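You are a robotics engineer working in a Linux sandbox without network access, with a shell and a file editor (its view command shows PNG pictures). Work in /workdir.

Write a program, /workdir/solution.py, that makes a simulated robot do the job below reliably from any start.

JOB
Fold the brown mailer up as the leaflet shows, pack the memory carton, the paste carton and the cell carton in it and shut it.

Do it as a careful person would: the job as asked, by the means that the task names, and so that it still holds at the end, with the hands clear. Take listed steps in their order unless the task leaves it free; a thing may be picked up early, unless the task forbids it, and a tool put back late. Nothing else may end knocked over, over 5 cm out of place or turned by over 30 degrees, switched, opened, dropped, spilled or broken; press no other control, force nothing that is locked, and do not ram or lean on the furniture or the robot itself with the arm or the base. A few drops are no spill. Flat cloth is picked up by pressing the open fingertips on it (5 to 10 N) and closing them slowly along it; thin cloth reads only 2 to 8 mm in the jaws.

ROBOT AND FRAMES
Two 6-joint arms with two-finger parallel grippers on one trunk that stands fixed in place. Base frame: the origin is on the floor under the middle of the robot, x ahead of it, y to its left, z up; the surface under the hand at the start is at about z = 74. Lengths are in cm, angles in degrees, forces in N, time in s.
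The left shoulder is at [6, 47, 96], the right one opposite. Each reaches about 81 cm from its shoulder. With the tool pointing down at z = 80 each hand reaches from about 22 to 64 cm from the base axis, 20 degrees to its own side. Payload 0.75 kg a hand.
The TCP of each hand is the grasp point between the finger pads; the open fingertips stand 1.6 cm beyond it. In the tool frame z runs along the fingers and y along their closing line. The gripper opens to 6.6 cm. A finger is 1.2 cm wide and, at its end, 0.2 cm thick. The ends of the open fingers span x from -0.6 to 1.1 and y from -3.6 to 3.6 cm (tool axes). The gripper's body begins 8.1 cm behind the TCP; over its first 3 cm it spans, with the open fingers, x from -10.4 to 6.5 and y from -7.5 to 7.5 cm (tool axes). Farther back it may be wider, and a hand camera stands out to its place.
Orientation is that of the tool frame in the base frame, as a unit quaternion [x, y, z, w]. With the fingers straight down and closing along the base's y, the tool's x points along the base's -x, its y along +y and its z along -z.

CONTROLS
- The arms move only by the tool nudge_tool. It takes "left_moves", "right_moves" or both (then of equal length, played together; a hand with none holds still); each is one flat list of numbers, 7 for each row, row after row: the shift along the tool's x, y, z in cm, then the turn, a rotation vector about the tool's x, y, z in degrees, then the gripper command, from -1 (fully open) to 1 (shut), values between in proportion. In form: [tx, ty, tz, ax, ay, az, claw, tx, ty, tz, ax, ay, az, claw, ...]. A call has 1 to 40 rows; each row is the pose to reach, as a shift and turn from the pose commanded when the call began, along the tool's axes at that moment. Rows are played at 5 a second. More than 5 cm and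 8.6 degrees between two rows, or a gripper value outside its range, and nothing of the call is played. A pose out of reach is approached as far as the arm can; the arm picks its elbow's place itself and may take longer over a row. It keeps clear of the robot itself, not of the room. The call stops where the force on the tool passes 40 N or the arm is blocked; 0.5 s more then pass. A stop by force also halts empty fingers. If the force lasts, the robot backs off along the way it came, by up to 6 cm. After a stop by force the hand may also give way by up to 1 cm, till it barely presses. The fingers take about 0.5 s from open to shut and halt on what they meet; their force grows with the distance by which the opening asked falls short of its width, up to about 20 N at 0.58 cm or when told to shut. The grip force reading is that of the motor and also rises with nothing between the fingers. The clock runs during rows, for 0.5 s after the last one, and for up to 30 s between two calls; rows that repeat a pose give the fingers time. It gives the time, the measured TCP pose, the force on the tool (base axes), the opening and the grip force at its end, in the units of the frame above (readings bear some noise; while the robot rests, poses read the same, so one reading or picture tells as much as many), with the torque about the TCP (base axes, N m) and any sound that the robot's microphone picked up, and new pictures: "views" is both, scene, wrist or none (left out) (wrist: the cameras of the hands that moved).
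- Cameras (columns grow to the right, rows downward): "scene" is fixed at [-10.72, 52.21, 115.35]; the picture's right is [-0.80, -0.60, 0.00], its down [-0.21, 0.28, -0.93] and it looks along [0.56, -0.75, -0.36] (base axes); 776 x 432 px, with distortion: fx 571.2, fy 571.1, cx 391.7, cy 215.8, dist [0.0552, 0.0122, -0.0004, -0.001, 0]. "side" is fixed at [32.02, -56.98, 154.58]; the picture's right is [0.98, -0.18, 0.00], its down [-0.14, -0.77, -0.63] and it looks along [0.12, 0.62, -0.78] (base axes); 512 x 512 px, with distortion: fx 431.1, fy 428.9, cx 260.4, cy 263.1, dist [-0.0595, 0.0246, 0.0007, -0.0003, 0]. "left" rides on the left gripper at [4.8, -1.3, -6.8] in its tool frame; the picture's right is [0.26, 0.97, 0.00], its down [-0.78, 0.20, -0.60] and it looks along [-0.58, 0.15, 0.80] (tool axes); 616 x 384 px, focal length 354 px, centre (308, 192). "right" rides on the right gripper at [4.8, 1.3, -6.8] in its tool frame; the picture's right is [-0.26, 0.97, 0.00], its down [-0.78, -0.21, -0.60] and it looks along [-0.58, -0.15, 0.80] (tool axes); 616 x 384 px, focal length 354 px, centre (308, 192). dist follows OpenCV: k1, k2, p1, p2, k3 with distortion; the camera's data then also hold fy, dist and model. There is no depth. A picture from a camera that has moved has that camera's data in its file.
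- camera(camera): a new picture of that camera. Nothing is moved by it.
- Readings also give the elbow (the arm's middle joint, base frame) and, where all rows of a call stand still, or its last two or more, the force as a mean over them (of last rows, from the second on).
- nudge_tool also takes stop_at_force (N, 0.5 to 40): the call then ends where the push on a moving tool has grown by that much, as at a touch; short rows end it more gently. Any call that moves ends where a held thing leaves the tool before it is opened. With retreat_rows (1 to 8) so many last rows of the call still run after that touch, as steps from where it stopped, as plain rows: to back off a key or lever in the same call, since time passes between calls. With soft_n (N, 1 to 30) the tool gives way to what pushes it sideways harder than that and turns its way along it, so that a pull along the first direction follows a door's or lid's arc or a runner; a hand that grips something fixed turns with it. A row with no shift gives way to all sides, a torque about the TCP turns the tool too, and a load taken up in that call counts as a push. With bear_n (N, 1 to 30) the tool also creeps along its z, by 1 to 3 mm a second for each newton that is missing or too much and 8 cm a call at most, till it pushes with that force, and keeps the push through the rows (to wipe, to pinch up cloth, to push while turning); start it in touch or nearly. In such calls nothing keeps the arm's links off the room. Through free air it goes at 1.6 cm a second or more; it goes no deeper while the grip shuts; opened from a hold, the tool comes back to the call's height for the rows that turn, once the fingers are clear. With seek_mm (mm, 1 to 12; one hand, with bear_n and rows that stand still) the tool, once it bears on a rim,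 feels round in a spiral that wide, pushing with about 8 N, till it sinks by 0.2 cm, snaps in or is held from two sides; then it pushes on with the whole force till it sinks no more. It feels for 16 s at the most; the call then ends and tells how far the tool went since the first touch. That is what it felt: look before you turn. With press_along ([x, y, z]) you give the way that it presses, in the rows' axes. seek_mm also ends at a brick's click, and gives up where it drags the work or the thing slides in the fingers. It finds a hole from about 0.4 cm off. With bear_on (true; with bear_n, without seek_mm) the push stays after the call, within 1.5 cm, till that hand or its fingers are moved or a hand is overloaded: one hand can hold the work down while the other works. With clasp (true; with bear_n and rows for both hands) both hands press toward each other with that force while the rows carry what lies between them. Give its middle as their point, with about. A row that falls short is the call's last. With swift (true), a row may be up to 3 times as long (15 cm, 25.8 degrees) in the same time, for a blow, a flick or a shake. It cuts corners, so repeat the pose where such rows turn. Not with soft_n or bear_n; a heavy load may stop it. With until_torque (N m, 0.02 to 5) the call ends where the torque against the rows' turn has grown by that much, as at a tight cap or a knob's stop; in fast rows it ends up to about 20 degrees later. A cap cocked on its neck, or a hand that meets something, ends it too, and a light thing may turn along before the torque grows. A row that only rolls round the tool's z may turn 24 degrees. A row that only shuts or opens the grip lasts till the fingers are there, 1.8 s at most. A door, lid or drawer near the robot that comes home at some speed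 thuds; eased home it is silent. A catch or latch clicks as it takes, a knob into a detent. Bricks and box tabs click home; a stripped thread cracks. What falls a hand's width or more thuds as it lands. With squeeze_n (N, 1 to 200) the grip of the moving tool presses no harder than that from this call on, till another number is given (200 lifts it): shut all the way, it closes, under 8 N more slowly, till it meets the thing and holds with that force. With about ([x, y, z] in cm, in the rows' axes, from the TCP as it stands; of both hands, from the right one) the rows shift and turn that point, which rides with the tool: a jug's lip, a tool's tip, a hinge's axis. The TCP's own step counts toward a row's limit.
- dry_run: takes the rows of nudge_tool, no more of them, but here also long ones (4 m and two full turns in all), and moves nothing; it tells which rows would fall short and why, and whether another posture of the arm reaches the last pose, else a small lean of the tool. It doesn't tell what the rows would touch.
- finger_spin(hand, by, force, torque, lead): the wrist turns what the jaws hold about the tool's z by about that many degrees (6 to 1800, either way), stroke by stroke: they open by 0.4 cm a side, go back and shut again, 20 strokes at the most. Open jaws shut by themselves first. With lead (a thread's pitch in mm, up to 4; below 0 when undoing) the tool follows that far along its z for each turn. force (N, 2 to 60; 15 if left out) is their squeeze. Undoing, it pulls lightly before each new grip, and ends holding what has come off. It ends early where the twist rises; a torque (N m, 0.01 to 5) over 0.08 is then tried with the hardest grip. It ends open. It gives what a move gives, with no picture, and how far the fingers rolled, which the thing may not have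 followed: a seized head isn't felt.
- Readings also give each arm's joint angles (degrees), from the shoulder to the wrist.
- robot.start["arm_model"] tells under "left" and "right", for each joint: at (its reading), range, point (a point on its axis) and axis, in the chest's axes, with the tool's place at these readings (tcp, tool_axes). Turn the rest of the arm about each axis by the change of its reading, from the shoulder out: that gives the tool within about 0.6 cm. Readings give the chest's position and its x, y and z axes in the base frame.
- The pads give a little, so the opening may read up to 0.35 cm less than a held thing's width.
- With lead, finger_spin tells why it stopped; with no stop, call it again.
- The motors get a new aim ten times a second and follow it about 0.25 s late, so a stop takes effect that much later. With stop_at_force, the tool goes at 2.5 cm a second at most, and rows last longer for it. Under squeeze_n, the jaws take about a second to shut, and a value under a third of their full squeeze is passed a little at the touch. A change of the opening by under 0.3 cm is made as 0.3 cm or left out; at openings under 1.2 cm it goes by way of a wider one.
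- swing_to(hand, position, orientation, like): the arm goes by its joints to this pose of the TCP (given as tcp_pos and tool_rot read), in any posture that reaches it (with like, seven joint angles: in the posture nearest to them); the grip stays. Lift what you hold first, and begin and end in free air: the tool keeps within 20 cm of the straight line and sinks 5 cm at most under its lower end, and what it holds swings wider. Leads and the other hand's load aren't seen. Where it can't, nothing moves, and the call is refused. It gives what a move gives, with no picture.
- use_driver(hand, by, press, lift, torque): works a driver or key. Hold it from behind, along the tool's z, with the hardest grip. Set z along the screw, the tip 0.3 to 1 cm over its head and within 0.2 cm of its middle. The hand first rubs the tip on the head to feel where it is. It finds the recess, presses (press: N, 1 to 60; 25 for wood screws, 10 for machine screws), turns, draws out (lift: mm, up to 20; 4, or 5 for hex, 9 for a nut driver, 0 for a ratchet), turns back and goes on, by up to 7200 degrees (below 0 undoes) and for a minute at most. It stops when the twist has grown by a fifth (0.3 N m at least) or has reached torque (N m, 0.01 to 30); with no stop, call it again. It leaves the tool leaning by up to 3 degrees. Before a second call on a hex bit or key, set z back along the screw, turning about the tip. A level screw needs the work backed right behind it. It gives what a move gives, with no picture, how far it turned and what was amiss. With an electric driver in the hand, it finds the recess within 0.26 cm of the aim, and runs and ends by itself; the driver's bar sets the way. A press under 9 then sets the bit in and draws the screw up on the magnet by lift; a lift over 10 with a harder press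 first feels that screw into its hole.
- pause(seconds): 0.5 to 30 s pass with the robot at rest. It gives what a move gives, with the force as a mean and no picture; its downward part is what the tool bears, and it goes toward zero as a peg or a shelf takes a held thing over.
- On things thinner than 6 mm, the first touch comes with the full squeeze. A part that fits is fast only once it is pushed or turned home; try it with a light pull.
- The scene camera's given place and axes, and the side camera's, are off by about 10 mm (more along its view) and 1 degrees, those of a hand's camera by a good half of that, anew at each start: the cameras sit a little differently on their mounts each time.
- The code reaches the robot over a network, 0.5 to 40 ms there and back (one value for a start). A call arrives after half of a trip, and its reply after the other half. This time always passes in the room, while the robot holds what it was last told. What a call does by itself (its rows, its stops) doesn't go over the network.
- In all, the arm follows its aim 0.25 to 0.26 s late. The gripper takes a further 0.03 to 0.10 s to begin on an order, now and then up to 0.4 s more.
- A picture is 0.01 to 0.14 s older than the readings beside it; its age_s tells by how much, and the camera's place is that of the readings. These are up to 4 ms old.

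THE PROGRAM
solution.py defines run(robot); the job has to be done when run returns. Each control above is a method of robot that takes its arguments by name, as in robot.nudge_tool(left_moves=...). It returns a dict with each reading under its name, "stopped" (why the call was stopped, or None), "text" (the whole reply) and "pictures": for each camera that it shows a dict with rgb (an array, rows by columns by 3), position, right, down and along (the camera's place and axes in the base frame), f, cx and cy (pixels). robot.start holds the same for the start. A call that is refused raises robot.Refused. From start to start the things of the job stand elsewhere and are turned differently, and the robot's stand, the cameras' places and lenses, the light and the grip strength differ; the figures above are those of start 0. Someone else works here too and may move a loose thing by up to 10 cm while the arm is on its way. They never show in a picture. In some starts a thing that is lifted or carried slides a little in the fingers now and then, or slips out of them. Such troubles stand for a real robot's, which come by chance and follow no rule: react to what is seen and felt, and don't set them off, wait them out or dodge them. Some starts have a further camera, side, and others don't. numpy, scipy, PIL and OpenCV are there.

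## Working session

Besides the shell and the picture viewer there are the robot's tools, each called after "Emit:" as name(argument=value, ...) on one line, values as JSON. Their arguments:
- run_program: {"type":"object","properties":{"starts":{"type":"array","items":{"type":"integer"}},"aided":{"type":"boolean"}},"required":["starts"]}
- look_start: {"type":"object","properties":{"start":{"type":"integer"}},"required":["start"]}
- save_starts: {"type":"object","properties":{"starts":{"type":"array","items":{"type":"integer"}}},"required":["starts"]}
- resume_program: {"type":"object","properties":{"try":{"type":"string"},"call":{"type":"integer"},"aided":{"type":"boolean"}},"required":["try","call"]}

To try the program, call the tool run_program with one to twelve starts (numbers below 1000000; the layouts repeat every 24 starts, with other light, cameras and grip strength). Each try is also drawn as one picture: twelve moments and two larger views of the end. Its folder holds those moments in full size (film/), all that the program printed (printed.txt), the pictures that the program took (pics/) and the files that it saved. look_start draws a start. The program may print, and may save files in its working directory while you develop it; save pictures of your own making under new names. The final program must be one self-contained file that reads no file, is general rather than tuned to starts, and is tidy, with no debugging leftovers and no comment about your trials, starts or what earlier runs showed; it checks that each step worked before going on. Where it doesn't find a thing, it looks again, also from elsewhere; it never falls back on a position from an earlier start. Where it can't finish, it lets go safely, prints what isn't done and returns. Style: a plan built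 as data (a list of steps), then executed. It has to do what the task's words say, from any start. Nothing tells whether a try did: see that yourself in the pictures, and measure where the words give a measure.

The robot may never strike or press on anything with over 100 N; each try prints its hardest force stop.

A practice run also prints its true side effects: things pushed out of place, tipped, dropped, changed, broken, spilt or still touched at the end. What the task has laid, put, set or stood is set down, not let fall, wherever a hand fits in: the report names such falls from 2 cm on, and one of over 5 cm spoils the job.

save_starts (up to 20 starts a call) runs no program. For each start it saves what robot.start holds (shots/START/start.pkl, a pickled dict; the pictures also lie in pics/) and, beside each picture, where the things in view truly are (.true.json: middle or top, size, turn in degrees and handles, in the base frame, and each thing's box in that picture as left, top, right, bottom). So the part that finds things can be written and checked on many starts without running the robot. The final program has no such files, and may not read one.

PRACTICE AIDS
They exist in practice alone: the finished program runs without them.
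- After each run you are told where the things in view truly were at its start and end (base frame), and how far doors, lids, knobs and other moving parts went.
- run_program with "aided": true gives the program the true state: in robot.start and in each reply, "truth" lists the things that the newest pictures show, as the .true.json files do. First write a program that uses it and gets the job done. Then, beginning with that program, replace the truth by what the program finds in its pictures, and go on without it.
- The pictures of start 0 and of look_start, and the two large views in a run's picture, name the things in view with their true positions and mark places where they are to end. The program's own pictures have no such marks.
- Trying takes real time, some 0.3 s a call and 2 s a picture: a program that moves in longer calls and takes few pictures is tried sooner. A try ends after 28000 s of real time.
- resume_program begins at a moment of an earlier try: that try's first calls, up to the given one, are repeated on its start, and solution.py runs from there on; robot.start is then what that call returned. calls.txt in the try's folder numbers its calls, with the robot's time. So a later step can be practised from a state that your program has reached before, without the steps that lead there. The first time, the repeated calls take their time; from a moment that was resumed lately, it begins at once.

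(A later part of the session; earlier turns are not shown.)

Emit:
run_program(starts=[144,147,149,151,154,155,157,159,161,164,166,167], aided=true)

```text
start 144: the program ran to its end; ended at 470 s after 284 calls; force stops 5, the hardest at 53 N; side effects: none; picture: runs/071_start144/film.png
truly, at the start (base frame, cm): brown mailer middle [33.9, -15.0, 74.1], turned -105.0 degrees; memory carton middle [50.4, 12.8, 74.8], turned 21.0 degrees; brown mailer inside top [34.2, -15.1, 74.3], turned -105.0 degrees; paste carton middle [37.6, 14.4, 74.9], turned -171.0 degrees; cell carton middle [57.0, -0.1, 74.8], turned 2.0 degrees; brown mailer left inner wall middle [38.8, 3.2, 74.1], turned to -0.0 degrees (shut 90.0, open 0.0); brown mailer left wall top middle [37.9, -0.1, 74.1], turned to -0.0 degrees (shut 90.0, open 0.0); brown mailer left front ear middle [28.8, -2.5, 74.1], turned to -0.0 degrees (shut 90.0, open 0.0); brown mailer left outer wall middle [37.0, -3.4, 74.1], turned to -0.0 degrees (shut 90.0, open 0.0); brown mailer back wall middle [41.9, -17.2, 74.1], turned to -0.0 degrees (shut 90.0, open 0.0); brown mailer right back ear middle [38.9, -27.5, 74.1], turned to 0.0 degrees (shut 90.0, open 0.0); brown mailer right outer wall middle [30.7, -26.6, 74.1], turned to -0.0 degrees (shut 90.0, open 0.0); brown mailer right wall top middle [29.8, -29.9, 74.1], turned to -0.0 degrees (shut 90.0, open 0.0); brown mailer lid middle [49.7, -19.3, 74.1], turned to -0.0 degrees (shut 90.0, open 0.0); brown mailer front wall middle [25.9, -12.8, 74.1], turned to 0.0 degrees (shut 90.0, open 0.0); brown mailer right lid wing middle [47.1, -29.0, 74.1], turned to 0.0 degrees (shut 90.0, open 0.0)
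truly, at the end (base frame, cm): brown mailer middle [38.7, -10.3, 74.1], turned -94.0 degrees; memory carton middle [54.7, 12.5, 74.8], turned 81.0 degrees; brown mailer inside top [39.1, -10.3, 74.3], turned -94.0 degrees; paste carton middle [65.1, -25.6, 74.9], turned -131.0 degrees; cell carton middle [64.0, 16.6, 74.8], turned 2.0 degrees; brown mailer left inner wall middle [40.0, 8.5, 74.2], turned to -0.1 degrees (shut 90.0, open 0.0); brown mailer right inner wall middle [37.3, -29.1, 74.2], turned to -0.0 degrees (shut 90.0, open 0.0); brown mailer left wall top middle [39.8, 5.2, 74.2], turned to 0.5 degrees (shut 90.0, open 0.0); brown mailer right wall top middle [37.5, -25.7, 74.2], turned to 0.7 degrees (shut 90.0, open 0.0); brown mailer right outer wall middle [37.8, -22.3, 74.2], turned to 0.0 degrees (shut 90.0, open 0.0); brown mailer left outer wall middle [39.5, 1.7, 74.2], turned to 0.0 degrees (shut 90.0, open 0.0); brown mailer right back ear middle [45.4, -21.3, 76.2], turned to 25.4 degrees (shut 90.0, open 0.0); brown mailer left front ear middle [31.3, 1.0, 74.2], turned to 0.1 degrees (shut 90.0, open 0.0); brown mailer right front ear middle [29.8, -20.3, 74.8], turned to 17.2 degrees (shut 90.0, open 0.0); brown mailer left back ear middle [47.3, -0.1, 75.4], turned to 0.1 degrees (shut 90.0, open 0.0); brown mailer right lid wing middle [53.4, -21.4, 78.7], turned to 0.3 degrees (shut 90.0, open 0.0)
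truly, parts that move: brown mailer left inner wall turns from 90 (shut) to 0 (open) degrees: -0 at the start, -0.1 to -0 on the way, -0.1 at the end; brown mailer left wall top turns from 90 (shut) to 0 (open) degrees: -0 at the start, -0 to 1.3 on the way, 0.5 at the end; brown mailer left front ear turns from 90 (shut) to 0 (open) degrees: -0 at the start, -0 to 0.1 on the way, 0.1 at the end; brown mailer left outer wall turns from 90 (shut) to 0 (open) degrees: -0 at the start, -0 to 0.1 on the way, 0 at the end; brown mailer back wall turns from 90 (shut) to 0 (open) degrees: -0 at the start, -0.1 to 63.5 on the way, 23.6 at the end; brown mailer right back ear turns from 90 (shut) to 0 (open) degrees: 0 at the start, 0 to 48.6 on the way, 25.4 at the end; brown mailer right outer wall turns from 90 (shut) to 0 (open) degrees: -0 at the start, -0 to 0.1 on the way, 0 at the end; brown mailer right wall top turns from 90 (shut) to 0 (open) degrees: -0 at the start, -0 to 1 on the way, 0.7 at the end
NOT DONE lift the front wall

start 147: the program ran to its end; ended at 472 s after 299 calls; force stops 3, the hardest at 51 N; side effects: none; picture: runs/071_start147/film.png
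truly, at the start (base frame, cm): brown mailer middle [41.8, -16.0, 74.1], turned 123.0 degrees; memory carton middle [35.2, 18.8, 74.8], turned -90.0 degrees; brown mailer inside top [41.4, -16.2, 74.3], turned 123.0 degrees; paste carton middle [58.5, 9.2, 74.9], turned -135.0 degrees; cell carton middle [46.0, 19.9, 74.8], turned -157.0 degrees; brown mailer right inner wall middle [31.6, -0.1, 74.1], turned to -0.0 degrees (shut 90.0, open 0.0); brown mailer right back ear middle [29.1, -11.4, 74.1], turned to 0.0 degrees (shut 90.0, open 0.0); brown mailer back wall middle [34.8, -20.5, 74.1], turned to -0.0 degrees (shut 90.0, open 0.0); brown mailer right wall top middle [33.4, -3.0, 74.1], turned to -0.0 degrees (shut 90.0, open 0.0); brown mailer right outer wall middle [35.3, -5.9, 74.1], turned to -0.0 degrees (shut 90.0, open 0.0); brown mailer right lid wing middle [22.5, -16.5, 74.1], turned to 0.0 degrees (shut 90.0, open 0.0); brown mailer lid middle [27.9, -24.9, 74.1], turned to -0.0 degrees (shut 90.0, open 0.0); brown mailer right front ear middle [42.8, -2.5, 74.1], turned to -0.0 degrees (shut 90.0, open 0.0); brown mailer front wall middle [48.7, -11.5, 74.1], turned to 0.0 degrees (shut 90.0, open 0.0); brown mailer left back ear middle [40.7, -29.5, 74.1], turned to 0.0 degrees (shut 90.0, open 0.0); brown mailer tuck flap middle [21.4, -29.1, 74.1], turned to -0.0 degrees (shut 90.0, open 0.0)
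truly, at the end (base frame, cm): brown mailer middle [38.4, -9.8, 74.2], turned -93.0 degrees; memory carton middle [29.6, 22.7, 74.8], turned -174.0 degrees; brown mailer inside top [38.8, -9.8, 74.3], turned -93.0 degrees; paste carton middle [55.7, 12.5, 74.9], turned -160.0 degrees; cell carton middle [45.6, 20.7, 74.8], turned -177.0 degrees; brown mailer left inner wall middle [39.3, 9.1, 74.2], turned to -0.0 degrees (shut 90.0, open 0.0); brown mailer right inner wall middle [37.5, -28.6, 74.2], turned to -0.0 degrees (shut 90.0, open 0.0); brown mailer left wall top middle [39.2, 5.7, 74.2], turned to 0.6 degrees (shut 90.0, open 0.0); brown mailer right wall top middle [37.7, -25.2, 74.2], turned to 0.8 degrees (shut 90.0, open 0.0); brown mailer left outer wall middle [39.0, 2.2, 74.2], turned to 0.0 degrees (shut 90.0, open 0.0); brown mailer right outer wall middle [37.9, -21.7, 74.2], turned to 0.0 degrees (shut 90.0, open 0.0); brown mailer left front ear middle [30.8, 1.4, 74.2], turned to 1.0 degrees (shut 90.0, open 0.0); brown mailer right back ear middle [45.4, -20.6, 76.3], turned to 25.9 degrees (shut 90.0, open 0.0); brown mailer left back ear middle [46.8, 0.6, 75.4], turned to 0.4 degrees (shut 90.0, open 0.0); brown mailer right front ear middle [29.8, -20.0, 74.8], turned to 17.4 degrees (shut 90.0, open 0.0); brown mailer right lid wing middle [53.4, -20.5, 78.7], turned to 0.8 degrees (shut 90.0, open 0.0)
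truly, parts that move: brown mailer right inner wall turns from 90 (shut) to 0 (open) degrees: -0 at the start, -0.1 to 0.1 on the way, -0 at the end; brown mailer right back ear turns from 90 (shut) to 0 (open) degrees: 0 at the start, 0 to 49 on the way, 25.9 at the end; brown mailer back wall turns from 90 (shut) to 0 (open) degrees: -0 at the start, -0.4 to 62.8 on the way, 23.8 at the end; brown mailer right wall top turns from 90 (shut) to 0 (open) degrees: -0 at the start, -0.2 to 1.3 on the way, 0.8 at the end; brown mailer right outer wall turns from 90 (shut) to 0 (open) degrees: -0 at the start, -1.6 to 0.6 on the way, 0 at the end; brown mailer right lid wing turns from 90 (shut) to 0 (open) degrees: 0 at the start, 0 to 0.9 on the way, 0.8 at the end; brown mailer lid turns from 90 (shut) to 0 (open) degrees: -0 at the start, -0.3 to 1.1 on the way, -0 at the end; brown mailer right front ear turns from 90 (shut) to 0 (open) degrees: -0 at the start, -0 to 44.8 on the way, 17.4 at the end
NOT DONE lift the front wall

start 149: the program ran to its end; ended at 500 s after 317 calls; force stops 4, the hardest at 40 N; side effects: none; picture: runs/071_start149/film.png
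truly, at the start (base frame, cm): brown mailer middle [40.8, -9.3, 74.1], turned -173.0 degrees; memory carton middle [60.7, 5.8, 74.8], turned -107.0 degrees; brown mailer inside top [40.8, -9.7, 74.3], turned -173.0 degrees; paste carton middle [38.6, 7.7, 74.9], turned -23.0 degrees; cell carton middle [47.4, 10.9, 74.8], turned -94.0 degrees; brown mailer back wall middle [41.8, -17.5, 74.1], turned to -0.0 degrees (shut 90.0, open 0.0); brown mailer right back ear middle [31.1, -18.7, 74.1], turned to 0.0 degrees (shut 90.0, open 0.0); brown mailer lid middle [42.8, -25.6, 74.1], turned to -0.0 degrees (shut 90.0, open 0.0); brown mailer right lid wing middle [32.9, -26.8, 74.1], turned to 0.0 degrees (shut 90.0, open 0.0); brown mailer right outer wall middle [28.9, -10.7, 74.1], turned to -0.0 degrees (shut 90.0, open 0.0); brown mailer right wall top middle [25.4, -11.2, 74.1], turned to -0.0 degrees (shut 90.0, open 0.0); brown mailer left back ear middle [52.4, -16.1, 74.1], turned to 0.0 degrees (shut 90.0, open 0.0); brown mailer tuck flap middle [43.7, -33.3, 74.1], turned to -0.0 degrees (shut 90.0, open 0.0); brown mailer left lid wing middle [52.7, -24.4, 74.1], turned to 0.0 degrees (shut 90.0, open 0.0); brown mailer right inner wall middle [22.0, -11.6, 74.1], turned to -0.0 degrees (shut 90.0, open 0.0); brown mailer front wall middle [39.8, -1.1, 74.1], turned to 0.0 degrees (shut 90.0, open 0.0)
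truly, at the end (base frame, cm): brown mailer middle [42.0, -9.3, 74.2], turned -92.0 degrees; memory carton middle [56.5, 15.0, 74.8], turned -87.0 degrees; brown mailer inside top [42.4, -9.3, 74.3], turned -92.0 degrees; paste carton middle [28.2, 8.6, 74.9], turned -77.0 degrees; cell carton middle [27.9, -34.9, 74.8], turned -93.0 degrees; brown mailer left inner wall middle [42.8, 9.6, 74.2], turned to 0.1 degrees (shut 90.0, open 0.0); brown mailer right inner wall middle [41.3, -28.1, 74.2], turned to -0.1 degrees (shut 90.0, open 0.0); brown mailer left wall top middle [42.7, 6.2, 74.2], turned to 0.6 degrees (shut 90.0, open 0.0); brown mailer right wall top middle [41.4, -24.7, 74.2], turned to 0.6 degrees (shut 90.0, open 0.0); brown mailer left outer wall middle [42.5, 2.7, 74.2], turned to 0.0 degrees (shut 90.0, open 0.0); brown mailer left front ear middle [34.3, 1.8, 74.2], turned to 0.2 degrees (shut 90.0, open 0.0); brown mailer right outer wall middle [41.5, -21.3, 74.2], turned to 0.0 degrees (shut 90.0, open 0.0); brown mailer right front ear middle [33.4, -19.6, 74.8], turned to 17.4 degrees (shut 90.0, open 0.0); brown mailer left back ear middle [50.6, 1.1, 74.2], turned to 0.3 degrees (shut 90.0, open 0.0); brown mailer right back ear middle [49.7, -20.3, 74.8], turned to 16.0 degrees (shut 90.0, open 0.0); brown mailer front wall middle [33.8, -8.9, 74.2], turned to 0.1 degrees (shut 90.0, open 0.0)
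truly, parts that move: brown mailer back wall turns from 90 (shut) to 0 (open) degrees: -0 at the start, -0.1 to 0.1 on the way, -0 at the end; brown mailer right back ear turns from 90 (shut) to 0 (open) degrees: 0 at the start, 0 to 42.8 on the way, 16 at the end; brown mailer lid turns from 90 (shut) to 0 (open) degrees: -0 at the start, -0 to 0.1 on the way, 0.1 at the end; brown mailer right lid wing turns from 90 (shut) to 0 (open) degrees: 0 at the start, 0 to 0.4 on the way, 0.4 at the end; brown mailer right outer wall turns from 90 (shut) to 0 (open) degrees: -0 at the start, -0 to 0.2 on the way, 0 at the end; brown mailer right wall top turns from 90 (shut) to 0 (open) degrees: -0 at the start, -0 to 0.8 on the way, 0.6 at the end; brown mailer left back ear turns from 90 (shut) to 0 (open) degrees: 0 at the start, 0 to 0.4 on the way, 0.3 at the end; brown mailer tuck flap turns from 90 (shut) to 0 (open) degrees: -0 at the start, -0 to -0 on the way, -0 at the end
NOT DONE lift the back wall

start 151: the program ran to its end; ended at 469 s after 296 calls; force stops 8, the hardest at 57 N; side effects: none; picture: runs/071_start151/film.png
truly, at the start (base frame, cm): brown mailer middle [37.2, -32.1, 74.1], turned -80.0 degrees; memory carton middle [27.0, 2.5, 74.8], turned 147.0 degrees; brown mailer inside top [37.6, -32.0, 74.3], turned -80.0 degrees; paste carton middle [38.1, -2.0, 74.9], turned -87.0 degrees; cell carton middle [55.1, -9.4, 74.8], turned 73.0 degrees; brown mailer right outer wall middle [39.2, -43.9, 74.1], turned to -0.0 degrees (shut 90.0, open 0.0); brown mailer back wall middle [45.4, -30.7, 74.1], turned to -0.0 degrees (shut 90.0, open 0.0); brown mailer front wall middle [29.0, -33.5, 74.1], turned to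 0.0 degrees (shut 90.0, open 0.0); brown mailer right back ear middle [47.0, -41.3, 74.1], turned to 0.0 degrees (shut 90.0, open 0.0); brown mailer right front ear middle [31.0, -44.1, 74.1], turned to -0.0 degrees (shut 90.0, open 0.0); brown mailer right wall top middle [39.8, -47.3, 74.1], turned to -0.0 degrees (shut 90.0, open 0.0); brown mailer right inner wall middle [40.4, -50.7, 74.1], turned to -0.0 degrees (shut 90.0, open 0.0); brown mailer left outer wall middle [35.1, -20.2, 74.1], turned to -0.0 degrees (shut 90.0, open 0.0); brown mailer lid middle [53.4, -29.3, 74.1], turned to -0.0 degrees (shut 90.0, open 0.0); brown mailer left back ear middle [43.4, -20.1, 74.1], turned to 0.0 degrees (shut 90.0, open 0.0); brown mailer right lid wing middle [55.1, -39.1, 74.1], turned to 0.0 degrees (shut 90.0, open 0.0)
truly, at the end (base frame, cm): brown mailer middle [35.9, -13.3, 74.2], turned -92.0 degrees; memory carton middle [28.3, -52.7, 74.8], turned 126.0 degrees; brown mailer inside top [36.3, -13.3, 74.3], turned -92.0 degrees; paste carton middle [67.8, -36.6, 74.9], turned -147.0 degrees; cell carton middle [60.4, -45.4, 74.8], turned 52.0 degrees; brown mailer right inner wall middle [35.1, -32.2, 74.2], turned to -0.1 degrees (shut 90.0, open 0.0); brown mailer right wall top middle [35.2, -28.8, 74.2], turned to 0.8 degrees (shut 90.0, open 0.0); brown mailer left inner wall middle [36.7, 5.6, 74.2], turned to -0.0 degrees (shut 90.0, open 0.0); brown mailer right back ear middle [43.0, -24.1, 76.2], turned to 25.6 degrees (shut 90.0, open 0.0); brown mailer right outer wall middle [35.4, -25.3, 74.1], turned to -0.0 degrees (shut 90.0, open 0.0); brown mailer left wall top middle [36.5, 2.2, 74.2], turned to 0.8 degrees (shut 90.0, open 0.0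); brown mailer right lid wing middle [51.0, -24.0, 78.5], turned to 0.3 degrees (shut 90.0, open 0.0); brown mailer right front ear middle [27.3, -23.6, 74.8], turned to 16.8 degrees (shut 90.0, open 0.0); brown mailer left outer wall middle [36.4, -1.3, 74.1], turned to -0.0 degrees (shut 90.0, open 0.0); brown mailer left back ear middle [44.2, -2.9, 75.3], turned to 0.1 degrees (shut 90.0, open 0.0); brown mailer left front ear middle [28.2, -2.2, 74.2], turned to 0.1 degrees (shut 90.0, open 0.0)
truly, parts that move: brown mailer right outer wall turns from 90 (shut) to 0 (open) degrees: -0 at the start, -0 to 0.3 on the way, -0 at the end; brown mailer back wall turns from 90 (shut) to 0 (open) degrees: -0 at the start, -0.1 to 61.9 on the way, 22.8 at the end; brown mailer front wall turns from 90 (shut) to 0 (open) degrees: 0 at the start, 0 to 0.2 on the way, 0.1 at the end; brown mailer right back ear turns from 90 (shut) to 0 (open) degrees: 0 at the start, 0 to 49 on the way, 25.6 at the end; brown mailer right front ear turns from 90 (shut) to 0 (open) degrees: -0 at the start, -0 to 43.2 on the way, 16.8 at the end; brown mailer right wall top turns from 90 (shut) to 0 (open) degrees: -0 at the start, -0 to 1.3 on the way, 0.8 at the end; brown mailer right inner wall turns from 90 (shut) to 0 (open) degrees: -0 at the start, -0.1 to -0 on the way, -0.1 at the end; brown mailer left outer wall turns from 90 (shut) to 0 (open) degrees: -0 at the start, -0.1 to 0.1 on the way, -0 at the end
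NOT DONE lift the front wall

start 154: the program ran to its end; ended at 528 s after 299 calls; force stops 5, the hardest at 43 N; side effects: none; picture: runs/071_start154/film.png
truly, at the start (base frame, cm): brown mailer middle [46.0, -24.5, 74.1], turned -164.0 degrees; memory carton middle [61.0, 12.3, 74.8], turned -118.0 degrees; brown mailer inside top [46.1, -24.9, 74.3], turned -164.0 degrees; paste carton middle [46.4, 11.6, 74.9], turned -71.0 degrees; cell carton middle [47.5, 1.3, 74.8], turned 152.0 degrees; brown mailer right front ear middle [33.3, -19.7, 74.1], turned to -0.0 degrees (shut 90.0, open 0.0); brown mailer right outer wall middle [34.4, -27.9, 74.1], turned to -0.0 degrees (shut 90.0, open 0.0); brown mailer right wall top middle [31.1, -28.9, 74.1], turned to -0.0 degrees (shut 90.0, open 0.0); brown mailer front wall middle [43.6, -16.6, 74.1], turned to 0.0 degrees (shut 90.0, open 0.0); brown mailer right inner wall middle [27.8, -29.8, 74.1], turned to -0.0 degrees (shut 90.0, open 0.0); brown mailer right back ear middle [38.0, -35.4, 74.1], turned to 0.0 degrees (shut 90.0, open 0.0); brown mailer back wall middle [48.3, -32.5, 74.1], turned to -0.0 degrees (shut 90.0, open 0.0); brown mailer left front ear middle [54.0, -13.6, 74.1], turned to -0.0 degrees (shut 90.0, open 0.0); brown mailer left outer wall middle [57.5, -21.1, 74.1], turned to -0.0 degrees (shut 90.0, open 0.0); brown mailer right lid wing middle [41.0, -43.1, 74.1], turned to 0.0 degrees (shut 90.0, open 0.0); brown mailer lid middle [50.6, -40.3, 74.1], turned to -0.0 degrees (shut 90.0, open 0.0)
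truly, at the end (base frame, cm): brown mailer middle [41.0, -9.7, 74.2], turned -92.0 degrees; memory carton middle [55.4, 15.4, 74.8], turned -98.0 degrees; brown mailer inside top [41.4, -9.7, 74.3], turned -92.0 degrees; paste carton middle [67.5, -28.9, 74.9], turned -132.0 degrees; cell carton middle [73.9, -34.8, 74.8], turned -142.0 degrees; brown mailer left inner wall middle [41.6, 9.2, 74.2], turned to -0.0 degrees (shut 90.0, open 0.0); brown mailer right inner wall middle [40.5, -28.6, 74.2], turned to -0.1 degrees (shut 90.0, open 0.0); brown mailer left wall top middle [41.5, 5.8, 74.2], turned to 0.8 degrees (shut 90.0, open 0.0); brown mailer right wall top middle [40.6, -25.2, 74.2], turned to 0.9 degrees (shut 90.0, open 0.0); brown mailer left outer wall middle [41.4, 2.3, 74.1], turned to -0.0 degrees (shut 90.0, open 0.0); brown mailer left front ear middle [33.2, 1.3, 74.2], turned to 1.1 degrees (shut 90.0, open 0.0); brown mailer right outer wall middle [40.7, -21.7, 74.2], turned to 0.0 degrees (shut 90.0, open 0.0); brown mailer right front ear middle [32.6, -20.1, 74.8], turned to 16.7 degrees (shut 90.0, open 0.0); brown mailer right back ear middle [48.2, -20.4, 76.3], turned to 25.9 degrees (shut 90.0, open 0.0); brown mailer left back ear middle [49.2, 0.8, 75.4], turned to 0.4 degrees (shut 90.0, open 0.0); brown mailer right lid wing middle [56.2, -20.1, 78.7], turned to 0.3 degrees (shut 90.0, open 0.0)
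truly, parts that move: brown mailer right front ear turns from 90 (shut) to 0 (open) degrees: -0 at the start, -0 to 43.1 on the way, 16.7 at the end; brown mailer right outer wall turns from 90 (shut) to 0 (open) degrees: -0 at the start, -0.1 to 0.3 on the way, 0 at the end; brown mailer right wall top turns from 90 (shut) to 0 (open) degrees: -0 at the start, -0.1 to 1.3 on the way, 0.9 at the end; brown mailer front wall turns from 90 (shut) to 0 (open) degrees: 0 at the start, 0 to 0.3 on the way, 0.1 at the end; brown mailer right inner wall turns from 90 (shut) to 0 (open) degrees: -0 at the start, -0.1 to -0 on the way, -0.1 at the end; brown mailer right back ear turns from 90 (shut) to 0 (open) degrees: 0 at the start, 0 to 48.9 on the way, 25.9 at the end; brown mailer back wall turns from 90 (shut) to 0 (open) degrees: -0 at the start, -0.1 to 62.8 on the way, 23.7 at the end; brown mailer left front ear turns from 90 (shut) to 0 (open) degrees: -0 at the start, -0 to 1.4 on the way, 1.1 at the end
NOT DONE lift the front wall

start 155: the program ran to its end; ended at 410 s after 248 calls; force stops 4, the hardest at 59 N; side effects: none; picture: runs/071_start155/film.png
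truly, at the start (base frame, cm): brown mailer middle [45.0, -25.1, 74.1], turned -153.0 degrees; memory carton middle [25.7, -5.9, 74.8], turned 119.0 degrees; brown mailer inside top [45.2, -25.5, 74.3], turned -153.0 degrees; paste carton middle [36.5, 3.0, 74.9], turned -98.0 degrees; cell carton middle [48.9, -0.4, 74.8], turned 79.0 degrees; brown mailer right back ear middle [39.1, -37.2, 74.1], turned to 0.0 degrees (shut 90.0, open 0.0); brown mailer right lid wing middle [43.4, -44.3, 74.1], turned to 0.0 degrees (shut 90.0, open 0.0); brown mailer right outer wall middle [34.3, -30.5, 74.1], turned to -0.0 degrees (shut 90.0, open 0.0); brown mailer right wall top middle [31.2, -32.1, 74.1], turned to -0.0 degrees (shut 90.0, open 0.0); brown mailer right inner wall middle [28.1, -33.6, 74.1], turned to -0.0 degrees (shut 90.0, open 0.0); brown mailer back wall middle [48.7, -32.5, 74.1], turned to -0.0 degrees (shut 90.0, open 0.0); brown mailer lid middle [52.4, -39.8, 74.1], turned to -0.0 degrees (shut 90.0, open 0.0); brown mailer right front ear middle [31.7, -22.6, 74.1], turned to -0.0 degrees (shut 90.0, open 0.0); brown mailer tuck flap middle [55.9, -46.7, 74.1], turned to -0.0 degrees (shut 90.0, open 0.0); brown mailer front wall middle [41.3, -17.7, 74.1], turned to 0.0 degrees (shut 90.0, open 0.0); brown mailer left back ear middle [58.3, -27.6, 74.1], turned to 0.0 degrees (shut 90.0, open 0.0)
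truly, at the end (base frame, cm): brown mailer middle [41.0, -9.7, 74.2], turned -95.0 degrees; memory carton middle [28.8, -43.4, 74.8], turned 180.0 degrees; brown mailer inside top [41.4, -9.7, 74.3], turned -95.0 degrees; paste carton middle [26.4, 1.9, 74.9], turned -118.0 degrees; cell carton middle [62.7, 6.3, 74.8], turned 137.0 degrees; brown mailer right inner wall middle [39.3, -28.5, 74.2], turned to -0.0 degrees (shut 90.0, open 0.0); brown mailer left inner wall middle [42.7, 9.1, 74.2], turned to 0.0 degrees (shut 90.0, open 0.0); brown mailer right wall top middle [39.6, -25.1, 74.2], turned to 0.8 degrees (shut 90.0, open 0.0); brown mailer left wall top middle [42.4, 5.7, 74.2], turned to 0.6 degrees (shut 90.0, open 0.0); brown mailer left outer wall middle [42.1, 2.3, 74.2], turned to 0.0 degrees (shut 90.0, open 0.0); brown mailer right outer wall middle [39.9, -21.6, 74.2], turned to 0.0 degrees (shut 90.0, open 0.0); brown mailer left front ear middle [33.8, 1.8, 74.2], turned to 0.5 degrees (shut 90.0, open 0.0); brown mailer right back ear middle [47.5, -20.9, 76.2], turned to 25.5 degrees (shut 90.0, open 0.0); brown mailer right front ear middle [31.9, -19.6, 74.8], turned to 16.8 degrees (shut 90.0, open 0.0); brown mailer left back ear middle [49.8, 0.3, 75.4], turned to 0.4 degrees (shut 90.0, open 0.0); brown mailer right lid wing middle [55.5, -21.1, 78.7], turned to 0.3 degrees (shut 90.0, open 0.0)
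truly, parts that move: brown mailer right back ear turns from 90 (shut) to 0 (open) degrees: 0 at the start, 0 to 48.5 on the way, 25.5 at the end; brown mailer right lid wing turns from 90 (shut) to 0 (open) degrees: 0 at the start, 0 to 0.3 on the way, 0.3 at the end; brown mailer right outer wall turns from 90 (shut) to 0 (open) degrees: -0 at the start, -0 to 0.1 on the way, 0 at the end; brown mailer right wall top turns from 90 (shut) to 0 (open) degrees: -0 at the start, -0 to 1.3 on the way, 0.8 at the end; brown mailer right inner wall turns from 90 (shut) to 0 (open) degrees: -0 at the start, -0 to -0 on the way, -0 at the end; brown mailer back wall turns from 90 (shut) to 0 (open) degrees: -0 at the start, -0 to 63.4 on the way, 23.6 at the end; brown mailer lid turns from 90 (shut) to 0 (open) degrees: -0 at the start, -0.1 to 0.1 on the way, -0.1 at the end; brown mailer right front ear turns from 90 (shut) to 0 (open) degrees: -0 at the start, -0 to 44.6 on the way, 16.8 at the end
NOT DONE lift the front wall

start 157: the program ran to its end; ended at 447 s after 280 calls; force stops 6, the hardest at 61 N; side effects: none; picture: runs/071_start157/film.png
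truly, at the start (base frame, cm): brown mailer middle [34.8, -31.0, 74.1], turned -99.0 degrees; memory carton middle [36.7, -1.4, 74.8], turned -50.0 degrees; brown mailer inside top [35.2, -31.1, 74.3], turned -99.0 degrees; paste carton middle [55.8, -3.4, 74.9], turned 89.0 degrees; cell carton middle [46.1, -6.4, 74.8], turned -87.0 degrees; brown mailer right outer wall middle [33.0, -42.9, 74.1], turned to -0.0 degrees (shut 90.0, open 0.0); brown mailer right front ear middle [25.1, -40.4, 74.1], turned to -0.0 degrees (shut 90.0, open 0.0); brown mailer right wall top middle [32.5, -46.3, 74.1], turned to -0.0 degrees (shut 90.0, open 0.0); brown mailer front wall middle [26.6, -29.8, 74.1], turned to 0.0 degrees (shut 90.0, open 0.0); brown mailer right back ear middle [41.2, -42.8, 74.1], turned to 0.0 degrees (shut 90.0, open 0.0); brown mailer right inner wall middle [32.0, -49.7, 74.1], turned to -0.0 degrees (shut 90.0, open 0.0); brown mailer back wall middle [43.0, -32.2, 74.1], turned to -0.0 degrees (shut 90.0, open 0.0); brown mailer left inner wall middle [37.6, -12.3, 74.1], turned to -0.0 degrees (shut 90.0, open 0.0); brown mailer left wall top middle [37.1, -15.7, 74.1], turned to -0.0 degrees (shut 90.0, open 0.0); brown mailer left front ear middle [28.3, -19.1, 74.1], turned to -0.0 degrees (shut 90.0, open 0.0); brown mailer right lid wing middle [49.5, -43.3, 74.1], turned to 0.0 degrees (shut 90.0, open 0.0)
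truly, at the end (base frame, cm): brown mailer middle [41.7, -10.4, 74.1], turned -91.0 degrees; memory carton middle [67.7, -37.7, 74.8], turned -10.0 degrees; brown mailer inside top [42.1, -10.4, 74.3], turned -91.0 degrees; paste carton middle [71.6, -27.0, 74.9], turned 49.0 degrees; cell carton middle [56.3, 7.2, 74.8], turned -7.0 degrees; brown mailer left inner wall middle [41.9, 8.4, 74.2], turned to -0.0 degrees (shut 90.0, open 0.0); brown mailer right inner wall middle [41.5, -29.3, 74.2], turned to -0.0 degrees (shut 90.0, open 0.0); brown mailer right wall top middle [41.6, -25.9, 74.2], turned to 0.8 degrees (shut 90.0, open 0.0); brown mailer left wall top middle [41.9, 5.0, 74.2], turned to 0.6 degrees (shut 90.0, open 0.0); brown mailer right outer wall middle [41.6, -22.4, 74.2], turned to 0.0 degrees (shut 90.0, open 0.0); brown mailer right front ear middle [33.5, -21.0, 74.8], turned to 17.2 degrees (shut 90.0, open 0.0); brown mailer left outer wall middle [41.8, 1.6, 74.2], turned to 0.0 degrees (shut 90.0, open 0.0); brown mailer left front ear middle [33.7, 0.4, 74.2], turned to 0.2 degrees (shut 90.0, open 0.0); brown mailer right back ear middle [49.1, -21.0, 76.3], turned to 26.0 degrees (shut 90.0, open 0.0); brown mailer left back ear middle [49.7, 0.2, 75.4], turned to 0.1 degrees (shut 90.0, open 0.0); brown mailer right lid wing middle [57.1, -20.6, 78.8], turned to 0.2 degrees (shut 90.0, open 0.0)
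truly, parts that move: brown mailer right outer wall turns from 90 (shut) to 0 (open) degrees: -0 at the start, -0 to 0.2 on the way, 0 at the end; brown mailer right front ear turns from 90 (shut) to 0 (open) degrees: -0 at the start, -0 to 43.4 on the way, 17.2 at the end; brown mailer right wall top turns from 90 (shut) to 0 (open) degrees: -0 at the start, -0 to 1.2 on the way, 0.8 at the end; brown mailer front wall turns from 90 (shut) to 0 (open) degrees: 0 at the start, 0 to 0.2 on the way, 0 at the end; brown mailer right back ear turns from 90 (shut) to 0 (open) degrees: 0 at the start, 0 to 49.2 on the way, 26 at the end; brown mailer right inner wall turns from 90 (shut) to 0 (open) degrees: -0 at the start, -0 to -0 on the way, -0 at the end; brown mailer back wall turns from 90 (shut) to 0 (open) degrees: -0 at the start, -0.1 to 64.1 on the way, 24.2 at the end; brown mailer left inner wall turns from 90 (shut) to 0 (open) degrees: -0 at the start, -0.1 to -0 on the way, -0 at the end
NOT DONE lift the front wall

start 159: the program ran to its end; ended at 518 s after 349 calls; force stops 9, the hardest at 40 N; side effects: wj mailer on the floor; picture: runs/071_start159/film.png
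truly, at the start (base frame, cm): brown mailer middle [41.4, -34.8, 74.1], turned -9.0 degrees; memory carton middle [55.9, -1.8, 74.8], turned -12.0 degrees; brown mailer inside top [41.5, -34.4, 74.3], turned -9.0 degrees; paste carton middle [37.5, 3.6, 74.9], turned -156.0 degrees; cell carton middle [25.9, -9.2, 74.8], turned -34.0 degrees; brown mailer left lid wing middle [34.0, -17.1, 74.1], turned to 0.0 degrees (shut 90.0, open 0.0); brown mailer tuck flap middle [45.1, -10.9, 74.1], turned to -0.0 degrees (shut 90.0, open 0.0); brown mailer lid middle [43.9, -18.6, 74.1], turned to -0.0 degrees (shut 90.0, open 0.0); brown mailer left back ear middle [32.0, -25.1, 74.1], turned to 0.0 degrees (shut 90.0, open 0.0); brown mailer left outer wall middle [29.6, -33.0, 74.1], turned to -0.0 degrees (shut 90.0, open 0.0); brown mailer left wall top middle [26.1, -32.5, 74.1], turned to -0.0 degrees (shut 90.0, open 0.0); brown mailer left front ear middle [29.6, -41.3, 74.1], turned to -0.0 degrees (shut 90.0, open 0.0); brown mailer left inner wall middle [22.8, -32.0, 74.1], turned to -0.0 degrees (shut 90.0, open 0.0); brown mailer front wall middle [40.2, -43.0, 74.1], turned to 0.0 degrees (shut 90.0, open 0.0); brown mailer back wall middle [42.7, -26.6, 74.1], turned to -0.0 degrees (shut 90.0, open 0.0); brown mailer right lid wing middle [53.8, -20.1, 74.1], turned to 0.0 degrees (shut 90.0, open 0.0)
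truly, at the end (base frame, cm): brown mailer middle [29.2, 51.0, 0.2], turned 87.0 degrees; memory carton middle [60.8, -50.6, 74.8], turned 13.0 degrees; paste carton middle [31.7, -49.0, 74.9], turned -16.0 degrees; cell carton middle [41.1, -52.0, 74.8], turned -34.0 degrees; leaflet middle [80.2, -27.7, 87.3], turned -95.0 degrees
truly, parts that move: brown mailer left lid wing turns from 90 (shut) to 0 (open) degrees: 0 at the start, -0.2 to 6.6 on the way, -0.2 at the end; brown mailer tuck flap turns from 90 (shut) to 0 (open) degrees: -0 at the start, -0 to 0.5 on the way, 0.5 at the end; brown mailer lid turns from 90 (shut) to 0 (open) degrees: -0 at the start, -1.1 to 0.3 on the way, 0.3 at the end; brown mailer left back ear turns from 90 (shut) to 0 (open) degrees: 0 at the start, 0 to 0.4 on the way, 0.4 at the end; brown mailer left outer wall turns from 90 (shut) to 0 (open) degrees: -0 at the start, -0 to 0.2 on the way, 0 at the end; brown mailer left wall top turns from 90 (shut) to 0 (open) degrees: -0 at the start, -0 to -0 on the way, 0 at the end; brown mailer left front ear turns from 90 (shut) to 0 (open) degrees: -0 at the start, -0 to 0.3 on the way, 0.3 at the end; brown mailer left inner wall turns from 90 (shut) to 0 (open) degrees: -0 at the start, -0 to -0 on the way, 0 at the end
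NOT DONE bring the mailer to its place

start 161: the program ran to its end; ended at 388 s after 218 calls; force stops 3, the hardest at 56 N; side effects: none; picture: runs/071_start161/film.png
truly, at the start (base frame, cm): brown mailer middle [42.2, -22.6, 74.1], turned -80.0 degrees; memory carton middle [35.8, 12.0, 74.8], turned -33.0 degrees; brown mailer inside top [42.5, -22.6, 74.3], turned -80.0 degrees; paste carton middle [51.5, 11.1, 74.9], turned -12.0 degrees; cell carton middle [50.1, -2.4, 74.8], turned 62.0 degrees; brown mailer left inner wall middle [38.9, -4.0, 74.1], turned to -0.0 degrees (shut 90.0, open 0.0); brown mailer front wall middle [34.0, -24.0, 74.1], turned to 0.0 degrees (shut 90.0, open 0.0); brown mailer left wall top middle [39.5, -7.4, 74.1], turned to -0.0 degrees (shut 90.0, open 0.0); brown mailer right front ear middle [35.9, -34.6, 74.1], turned to -0.0 degrees (shut 90.0, open 0.0); brown mailer left front ear middle [32.3, -13.4, 74.1], turned to -0.0 degrees (shut 90.0, open 0.0); brown mailer left outer wall middle [40.1, -10.8, 74.1], turned to -0.0 degrees (shut 90.0, open 0.0); brown mailer right outer wall middle [44.2, -34.5, 74.1], turned to -0.0 degrees (shut 90.0, open 0.0); brown mailer back wall middle [50.3, -21.2, 74.1], turned to -0.0 degrees (shut 90.0, open 0.0); brown mailer right wall top middle [44.8, -37.9, 74.1], turned to -0.0 degrees (shut 90.0, open 0.0); brown mailer left back ear middle [48.4, -10.7, 74.1], turned to 0.0 degrees (shut 90.0, open 0.0); brown mailer right back ear middle [52.0, -31.8, 74.1], turned to 0.0 degrees (shut 90.0, open 0.0)
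truly, at the end (base frame, cm): brown mailer middle [41.6, -10.1, 74.1], turned -92.0 degrees; memory carton middle [60.6, 15.5, 74.8], turned -14.0 degrees; brown mailer inside top [42.0, -10.1, 74.3], turned -92.0 degrees; paste carton middle [27.6, 11.0, 74.9], turned -92.0 degrees; cell carton middle [56.3, -36.9, 74.8], turned 62.0 degrees; brown mailer left inner wall middle [42.4, 8.8, 74.2], turned to -0.0 degrees (shut 90.0, open 0.0); brown mailer right inner wall middle [40.8, -29.0, 74.2], turned to -0.1 degrees (shut 90.0, open 0.0); brown mailer left wall top middle [42.2, 5.4, 74.2], turned to 0.6 degrees (shut 90.0, open 0.0); brown mailer right wall top middle [40.9, -25.6, 74.2], turned to 0.8 degrees (shut 90.0, open 0.0); brown mailer right outer wall middle [41.1, -22.1, 74.2], turned to 0.1 degrees (shut 90.0, open 0.0); brown mailer left outer wall middle [42.1, 1.9, 74.2], turned to 0.0 degrees (shut 90.0, open 0.0); brown mailer left front ear middle [33.9, 1.0, 74.2], turned to 0.3 degrees (shut 90.0, open 0.0); brown mailer right front ear middle [33.0, -20.4, 74.8], turned to 17.2 degrees (shut 90.0, open 0.0); brown mailer right back ear middle [48.6, -20.9, 76.3], turned to 25.7 degrees (shut 90.0, open 0.0); brown mailer left back ear middle [49.9, 0.3, 75.4], turned to 0.3 degrees (shut 90.0, open 0.0); brown mailer right lid wing middle [56.6, -20.7, 78.7], turned to 0.2 degrees (shut 90.0, open 0.0)
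truly, parts that move: brown mailer left inner wall turns from 90 (shut) to 0 (open) degrees: -0 at the start, -0 to -0 on the way, -0 at the end; brown mailer front wall turns from 90 (shut) to 0 (open) degrees: 0 at the start, 0 to 0.2 on the way, 0.1 at the end; brown mailer left wall top turns from 90 (shut) to 0 (open) degrees: -0 at the start, -0 to 1.3 on the way, 0.6 at the end; brown mailer right front ear turns from 90 (shut) to 0 (open) degrees: -0 at the start, -0 to 43.6 on the way, 17.2 at the end; brown mailer left front ear turns from 90 (shut) to 0 (open) degrees: -0 at the start, -0 to 0.3 on the way, 0.3 at the end; brown mailer left outer wall turns from 90 (shut) to 0 (open) degrees: -0 at the start, -0.1 to 0.1 on the way, 0 at the end; brown mailer right outer wall turns from 90 (shut) to 0 (open) degrees: -0 at the start, -0 to 0.2 on the way, 0.1 at the end; brown mailer back wall turns from 90 (shut) to 0 (open) degrees: -0 at the start, -0.1 to 63.2 on the way, 23.7 at the end
NOT DONE lift the front wall

start 164: the program ran to its end; ended at 449 s after 292 calls; force stops 9, the hardest at 54 N; side effects: none; picture: runs/071_start164/film.png
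truly, at the start (base frame, cm): brown mailer middle [34.5, -7.5, 74.1], turned -103.0 degrees; memory carton middle [42.7, 19.2, 74.8], turned -171.0 degrees; brown mailer inside top [34.9, -7.6, 74.3], turned -103.0 degrees; paste carton middle [67.5, 13.2, 74.9], turned 131.0 degrees; cell carton middle [48.7, 9.3, 74.8], turned 88.0 degrees; brown mailer left inner wall middle [38.6, 10.9, 74.1], turned to -0.0 degrees (shut 90.0, open 0.0); brown mailer left wall top middle [37.9, 7.6, 74.1], turned to -0.0 degrees (shut 90.0, open 0.0); brown mailer right outer wall middle [31.9, -19.3, 74.1], turned to -0.0 degrees (shut 90.0, open 0.0); brown mailer back wall middle [42.6, -9.3, 74.1], turned to -0.0 degrees (shut 90.0, open 0.0); brown mailer front wall middle [26.5, -5.7, 74.1], turned to 0.0 degrees (shut 90.0, open 0.0); brown mailer right back ear middle [40.1, -19.8, 74.1], turned to 0.0 degrees (shut 90.0, open 0.0); brown mailer left outer wall middle [37.1, 4.2, 74.1], turned to -0.0 degrees (shut 90.0, open 0.0); brown mailer right front ear middle [24.2, -16.3, 74.1], turned to -0.0 degrees (shut 90.0, open 0.0); brown mailer right wall top middle [31.2, -22.7, 74.1], turned to -0.0 degrees (shut 90.0, open 0.0); brown mailer left front ear middle [28.9, 4.7, 74.1], turned to -0.0 degrees (shut 90.0, open 0.0); brown mailer right inner wall middle [30.4, -26.0, 74.1], turned to -0.0 degrees (shut 90.0, open 0.0)
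truly, at the end (base frame, cm): brown mailer middle [41.4, -9.1, 74.1], turned -93.0 degrees; memory carton middle [43.1, 23.0, 74.8], turned -171.0 degrees; brown mailer inside top [41.8, -9.1, 74.3], turned -93.0 degrees; paste carton middle [67.5, 13.2, 74.9], turned 131.0 degrees; cell carton middle [54.3, 9.3, 74.8], turned 107.0 degrees; brown mailer left inner wall middle [42.3, 9.7, 74.2], turned to -0.0 degrees (shut 90.0, open 0.0); brown mailer right inner wall middle [40.5, -28.0, 74.2], turned to -0.1 degrees (shut 90.0, open 0.0); brown mailer left wall top middle [42.1, 6.4, 74.2], turned to 0.7 degrees (shut 90.0, open 0.0); brown mailer right wall top middle [40.7, -24.6, 74.2], turned to 0.8 degrees (shut 90.0, open 0.0); brown mailer left outer wall middle [41.9, 2.9, 74.2], turned to 0.0 degrees (shut 90.0, open 0.0); brown mailer left front ear middle [33.7, 2.0, 74.2], turned to 0.1 degrees (shut 90.0, open 0.0); brown mailer right outer wall middle [40.8, -21.1, 74.2], turned to 0.0 degrees (shut 90.0, open 0.0); brown mailer right front ear middle [32.8, -19.4, 74.8], turned to 15.9 degrees (shut 90.0, open 0.0); brown mailer right back ear middle [48.4, -20.0, 76.2], turned to 25.6 degrees (shut 90.0, open 0.0); brown mailer left back ear middle [49.8, 1.3, 75.3], turned to 0.1 degrees (shut 90.0, open 0.0); brown mailer right lid wing middle [56.4, -19.8, 78.6], turned to 0.2 degrees (shut 90.0, open 0.0)
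truly, parts that move: brown mailer left inner wall turns from 90 (shut) to 0 (open) degrees: -0 at the start, -0 to -0 on the way, -0 at the end; brown mailer left wall top turns from 90 (shut) to 0 (open) degrees: -0 at the start, -0 to 1.2 on the way, 0.7 at the end; brown mailer right outer wall turns from 90 (shut) to 0 (open) degrees: -0 at the start, -0.1 to 0.2 on the way, 0 at the end; brown mailer back wall turns from 90 (shut) to 0 (open) degrees: -0 at the start, -0.1 to 62.3 on the way, 23.1 at the end; brown mailer front wall turns from 90 (shut) to 0 (open) degrees: 0 at the start, 0 to 0.1 on the way, 0.1 at the end; brown mailer right back ear turns from 90 (shut) to 0 (open) degrees: 0 at the start, 0 to 48.8 on the way, 25.6 at the end; brown mailer left outer wall turns from 90 (shut) to 0 (open) degrees: -0 at the start, -0.1 to -0 on the way, 0 at the end; brown mailer right front ear turns from 90 (shut) to 0 (open) degrees: -0 at the start, -0 to 42.8 on the way, 15.9 at the end
NOT DONE lift the front wall

start 166: the program ran to its end; ended at 484 s after 274 calls; force stops 4, the hardest at 50 N; side effects: none; picture: runs/071_start166/film.png
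truly, at the start (base frame, cm): brown mailer middle [54.2, -21.3, 74.1], turned 150.0 degrees; memory carton middle [50.5, -0.1, 74.8], turned -12.0 degrees; brown mailer inside top [54.0, -21.6, 74.3], turned 150.0 degrees; paste carton middle [46.5, 9.6, 74.9], turned 168.0 degrees; cell carton middle [58.7, 13.4, 74.8], turned 2.0 degrees; brown mailer right back ear middle [40.8, -22.9, 74.1], turned to 0.0 degrees (shut 90.0, open 0.0); brown mailer right wall top middle [40.8, -13.5, 74.1], turned to -0.0 degrees (shut 90.0, open 0.0); brown mailer right inner wall middle [37.9, -11.7, 74.1], turned to -0.0 degrees (shut 90.0, open 0.0); brown mailer right outer wall middle [43.8, -15.2, 74.1], turned to -0.0 degrees (shut 90.0, open 0.0); brown mailer right lid wing middle [37.3, -30.4, 74.1], turned to 0.0 degrees (shut 90.0, open 0.0); brown mailer back wall middle [50.0, -28.5, 74.1], turned to -0.0 degrees (shut 90.0, open 0.0); brown mailer right front ear middle [49.1, -8.8, 74.1], turned to -0.0 degrees (shut 90.0, open 0.0); brown mailer lid middle [45.9, -35.5, 74.1], turned to -0.0 degrees (shut 90.0, open 0.0); brown mailer front wall middle [58.4, -14.2, 74.1], turned to 0.0 degrees (shut 90.0, open 0.0); brown mailer tuck flap middle [41.9, -42.2, 74.1], turned to -0.0 degrees (shut 90.0, open 0.0); brown mailer left back ear middle [59.3, -33.8, 74.1], turned to 0.0 degrees (shut 90.0, open 0.0)
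truly, at the end (base frame, cm): brown mailer middle [41.6, -10.0, 74.2], turned -92.0 degrees; memory carton middle [63.7, -40.7, 74.8], turned 48.0 degrees; brown mailer inside top [42.0, -10.0, 74.3], turned -92.0 degrees; paste carton middle [36.3, -46.6, 74.9], turned 149.0 degrees; cell carton middle [58.7, 13.4, 74.8], turned 2.0 degrees; brown mailer left inner wall middle [42.2, 8.9, 74.2], turned to 0.0 degrees (shut 90.0, open 0.0); brown mailer right inner wall middle [40.9, -28.9, 74.2], turned to -0.0 degrees (shut 90.0, open 0.0); brown mailer left wall top middle [42.1, 5.5, 74.2], turned to 0.6 degrees (shut 90.0, open 0.0); brown mailer right wall top middle [41.0, -25.5, 74.2], turned to 0.7 degrees (shut 90.0, open 0.0); brown mailer left outer wall middle [42.0, 2.0, 74.1], turned to -0.0 degrees (shut 90.0, open 0.0); brown mailer left front ear middle [33.8, 1.0, 74.2], turned to 0.2 degrees (shut 90.0, open 0.0); brown mailer right outer wall middle [41.2, -22.0, 74.2], turned to 0.0 degrees (shut 90.0, open 0.0); brown mailer right front ear middle [33.1, -20.4, 74.8], turned to 16.8 degrees (shut 90.0, open 0.0); brown mailer right back ear middle [48.7, -20.8, 76.3], turned to 26.0 degrees (shut 90.0, open 0.0); brown mailer left back ear middle [49.8, 0.5, 75.4], turned to 0.4 degrees (shut 90.0, open 0.0); brown mailer right lid wing middle [56.7, -20.5, 78.7], turned to 0.4 degrees (shut 90.0, open 0.0)
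truly, parts that move: brown mailer right back ear turns from 90 (shut) to 0 (open) degrees: 0 at the start, -0.1 to 49.5 on the way, 26 at the end; brown mailer right wall top turns from 90 (shut) to 0 (open) degrees: -0 at the start, -0 to 1 on the way, 0.7 at the end; brown mailer right inner wall turns from 90 (shut) to 0 (open) degrees: -0 at the start, -0 to -0 on the way, -0 at the end; brown mailer right outer wall turns from 90 (shut) to 0 (open) degrees: -0 at the start, -0 to 0.2 on the way, 0 at the end; brown mailer right lid wing turns from 90 (shut) to 0 (open) degrees: 0 at the start, 0 to 0.5 on the way, 0.4 at the end; brown mailer back wall turns from 90 (shut) to 0 (open) degrees: -0 at the start, -0.1 to 63.3 on the way, 23.8 at the end; brown mailer right front ear turns from 90 (shut) to 0 (open) degrees: -0 at the start, -0 to 44.3 on the way, 16.8 at the end; brown mailer lid turns from 90 (shut) to 0 (open) degrees: -0 at the start, -0.1 to 0.1 on the way, -0.1 at the end
NOT DONE lift the front wall

start 167: the program ran to its end; ended at 475 s after 279 calls; force stops 3, the hardest at 54 N; side effects: none; picture: runs/071_start167/film.png
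truly, at the start (base frame, cm): brown mailer middle [34.5, -32.5, 74.1], turned -47.0 degrees; memory carton middle [31.2, -0.6, 74.8], turned -110.0 degrees; brown mailer inside top [34.8, -32.3, 74.3], turned -47.0 degrees; paste carton middle [43.3, -6.1, 74.9], turned 170.0 degrees; cell carton middle [57.6, -6.8, 74.8], turned -112.0 degrees; brown mailer front wall middle [28.4, -38.1, 74.1], turned to 0.0 degrees (shut 90.0, open 0.0); brown mailer left front ear middle [21.2, -30.1, 74.1], turned to -0.0 degrees (shut 90.0, open 0.0); brown mailer right front ear middle [35.8, -46.0, 74.1], turned to -0.0 degrees (shut 90.0, open 0.0); brown mailer left lid wing middle [39.8, -14.0, 74.1], turned to 0.0 degrees (shut 90.0, open 0.0); brown mailer left outer wall middle [26.4, -23.7, 74.1], turned to -0.0 degrees (shut 90.0, open 0.0); brown mailer right outer wall middle [42.6, -41.4, 74.1], turned to -0.0 degrees (shut 90.0, open 0.0); brown mailer left wall top middle [24.0, -21.1, 74.1], turned to -0.0 degrees (shut 90.0, open 0.0); brown mailer back wall middle [40.6, -26.9, 74.1], turned to -0.0 degrees (shut 90.0, open 0.0); brown mailer left back ear middle [33.2, -19.1, 74.1], turned to 0.0 degrees (shut 90.0, open 0.0); brown mailer right wall top middle [45.0, -43.9, 74.1], turned to -0.0 degrees (shut 90.0, open 0.0); brown mailer left inner wall middle [21.7, -18.6, 74.1], turned to -0.0 degrees (shut 90.0, open 0.0)
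truly, at the end (base frame, cm): brown mailer middle [36.3, -10.1, 74.1], turned -92.0 degrees; memory carton middle [57.9, -36.1, 74.8], turned -150.0 degrees; brown mailer inside top [36.7, -10.1, 74.3], turned -92.0 degrees; paste carton middle [57.5, 7.4, 74.9], turned 171.0 degrees; cell carton middle [59.1, -43.9, 74.8], turned -133.0 degrees; brown mailer left inner wall middle [37.1, 8.8, 74.2], turned to -0.0 degrees (shut 90.0, open 0.0); brown mailer right inner wall middle [35.5, -29.0, 74.2], turned to -0.0 degrees (shut 90.0, open 0.0); brown mailer left wall top middle [36.9, 5.4, 74.2], turned to 0.5 degrees (shut 90.0, open 0.0); brown mailer right wall top middle [35.6, -25.6, 74.2], turned to 0.6 degrees (shut 90.0, open 0.0); brown mailer left outer wall middle [36.8, 1.9, 74.2], turned to 0.0 degrees (shut 90.0, open 0.0); brown mailer right back ear middle [43.3, -20.9, 76.2], turned to 25.3 degrees (shut 90.0, open 0.0); brown mailer right outer wall middle [35.8, -22.1, 74.2], turned to 0.0 degrees (shut 90.0, open 0.0); brown mailer left back ear middle [44.6, 0.3, 75.4], turned to 0.2 degrees (shut 90.0, open 0.0); brown mailer right lid wing middle [51.3, -20.8, 78.6], turned to 0.2 degrees (shut 90.0, open 0.0); brown mailer left front ear middle [28.6, 1.0, 74.2], turned to 0.4 degrees (shut 90.0, open 0.0); brown mailer right front ear middle [27.7, -20.4, 74.8], turned to 16.5 degrees (shut 90.0, open 0.0)
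truly, parts that move: brown mailer front wall turns from 90 (shut) to 0 (open) degrees: 0 at the start, 0 to 0.3 on the way, 0.1 at the end; brown mailer left front ear turns from 90 (shut) to 0 (open) degrees: -0 at the start, -0 to 0.4 on the way, 0.4 at the end; brown mailer right front ear turns from 90 (shut) to 0 (open) degrees: -0 at the start, -0 to 44 on the way, 16.5 at the end; brown mailer left lid wing turns from 90 (shut) to 0 (open) degrees: 0 at the start, 0 to 0.2 on the way, 0.1 at the end; brown mailer left outer wall turns from 90 (shut) to 0 (open) degrees: -0 at the start, -0.1 to 0.1 on the way, 0 at the end; brown mailer right outer wall turns from 90 (shut) to 0 (open) degrees: -0 at the start, -0 to 0.2 on the way, 0 at the end; brown mailer left wall top turns from 90 (shut) to 0 (open) degrees: -0 at the start, -0 to 1.1 on the way, 0.5 at the end; brown mailer back wall turns from 90 (shut) to 0 (open) degrees: -0 at the start, -0 to 62.6 on the way, 23.4 at the end
NOT DONE lift the front wall
```

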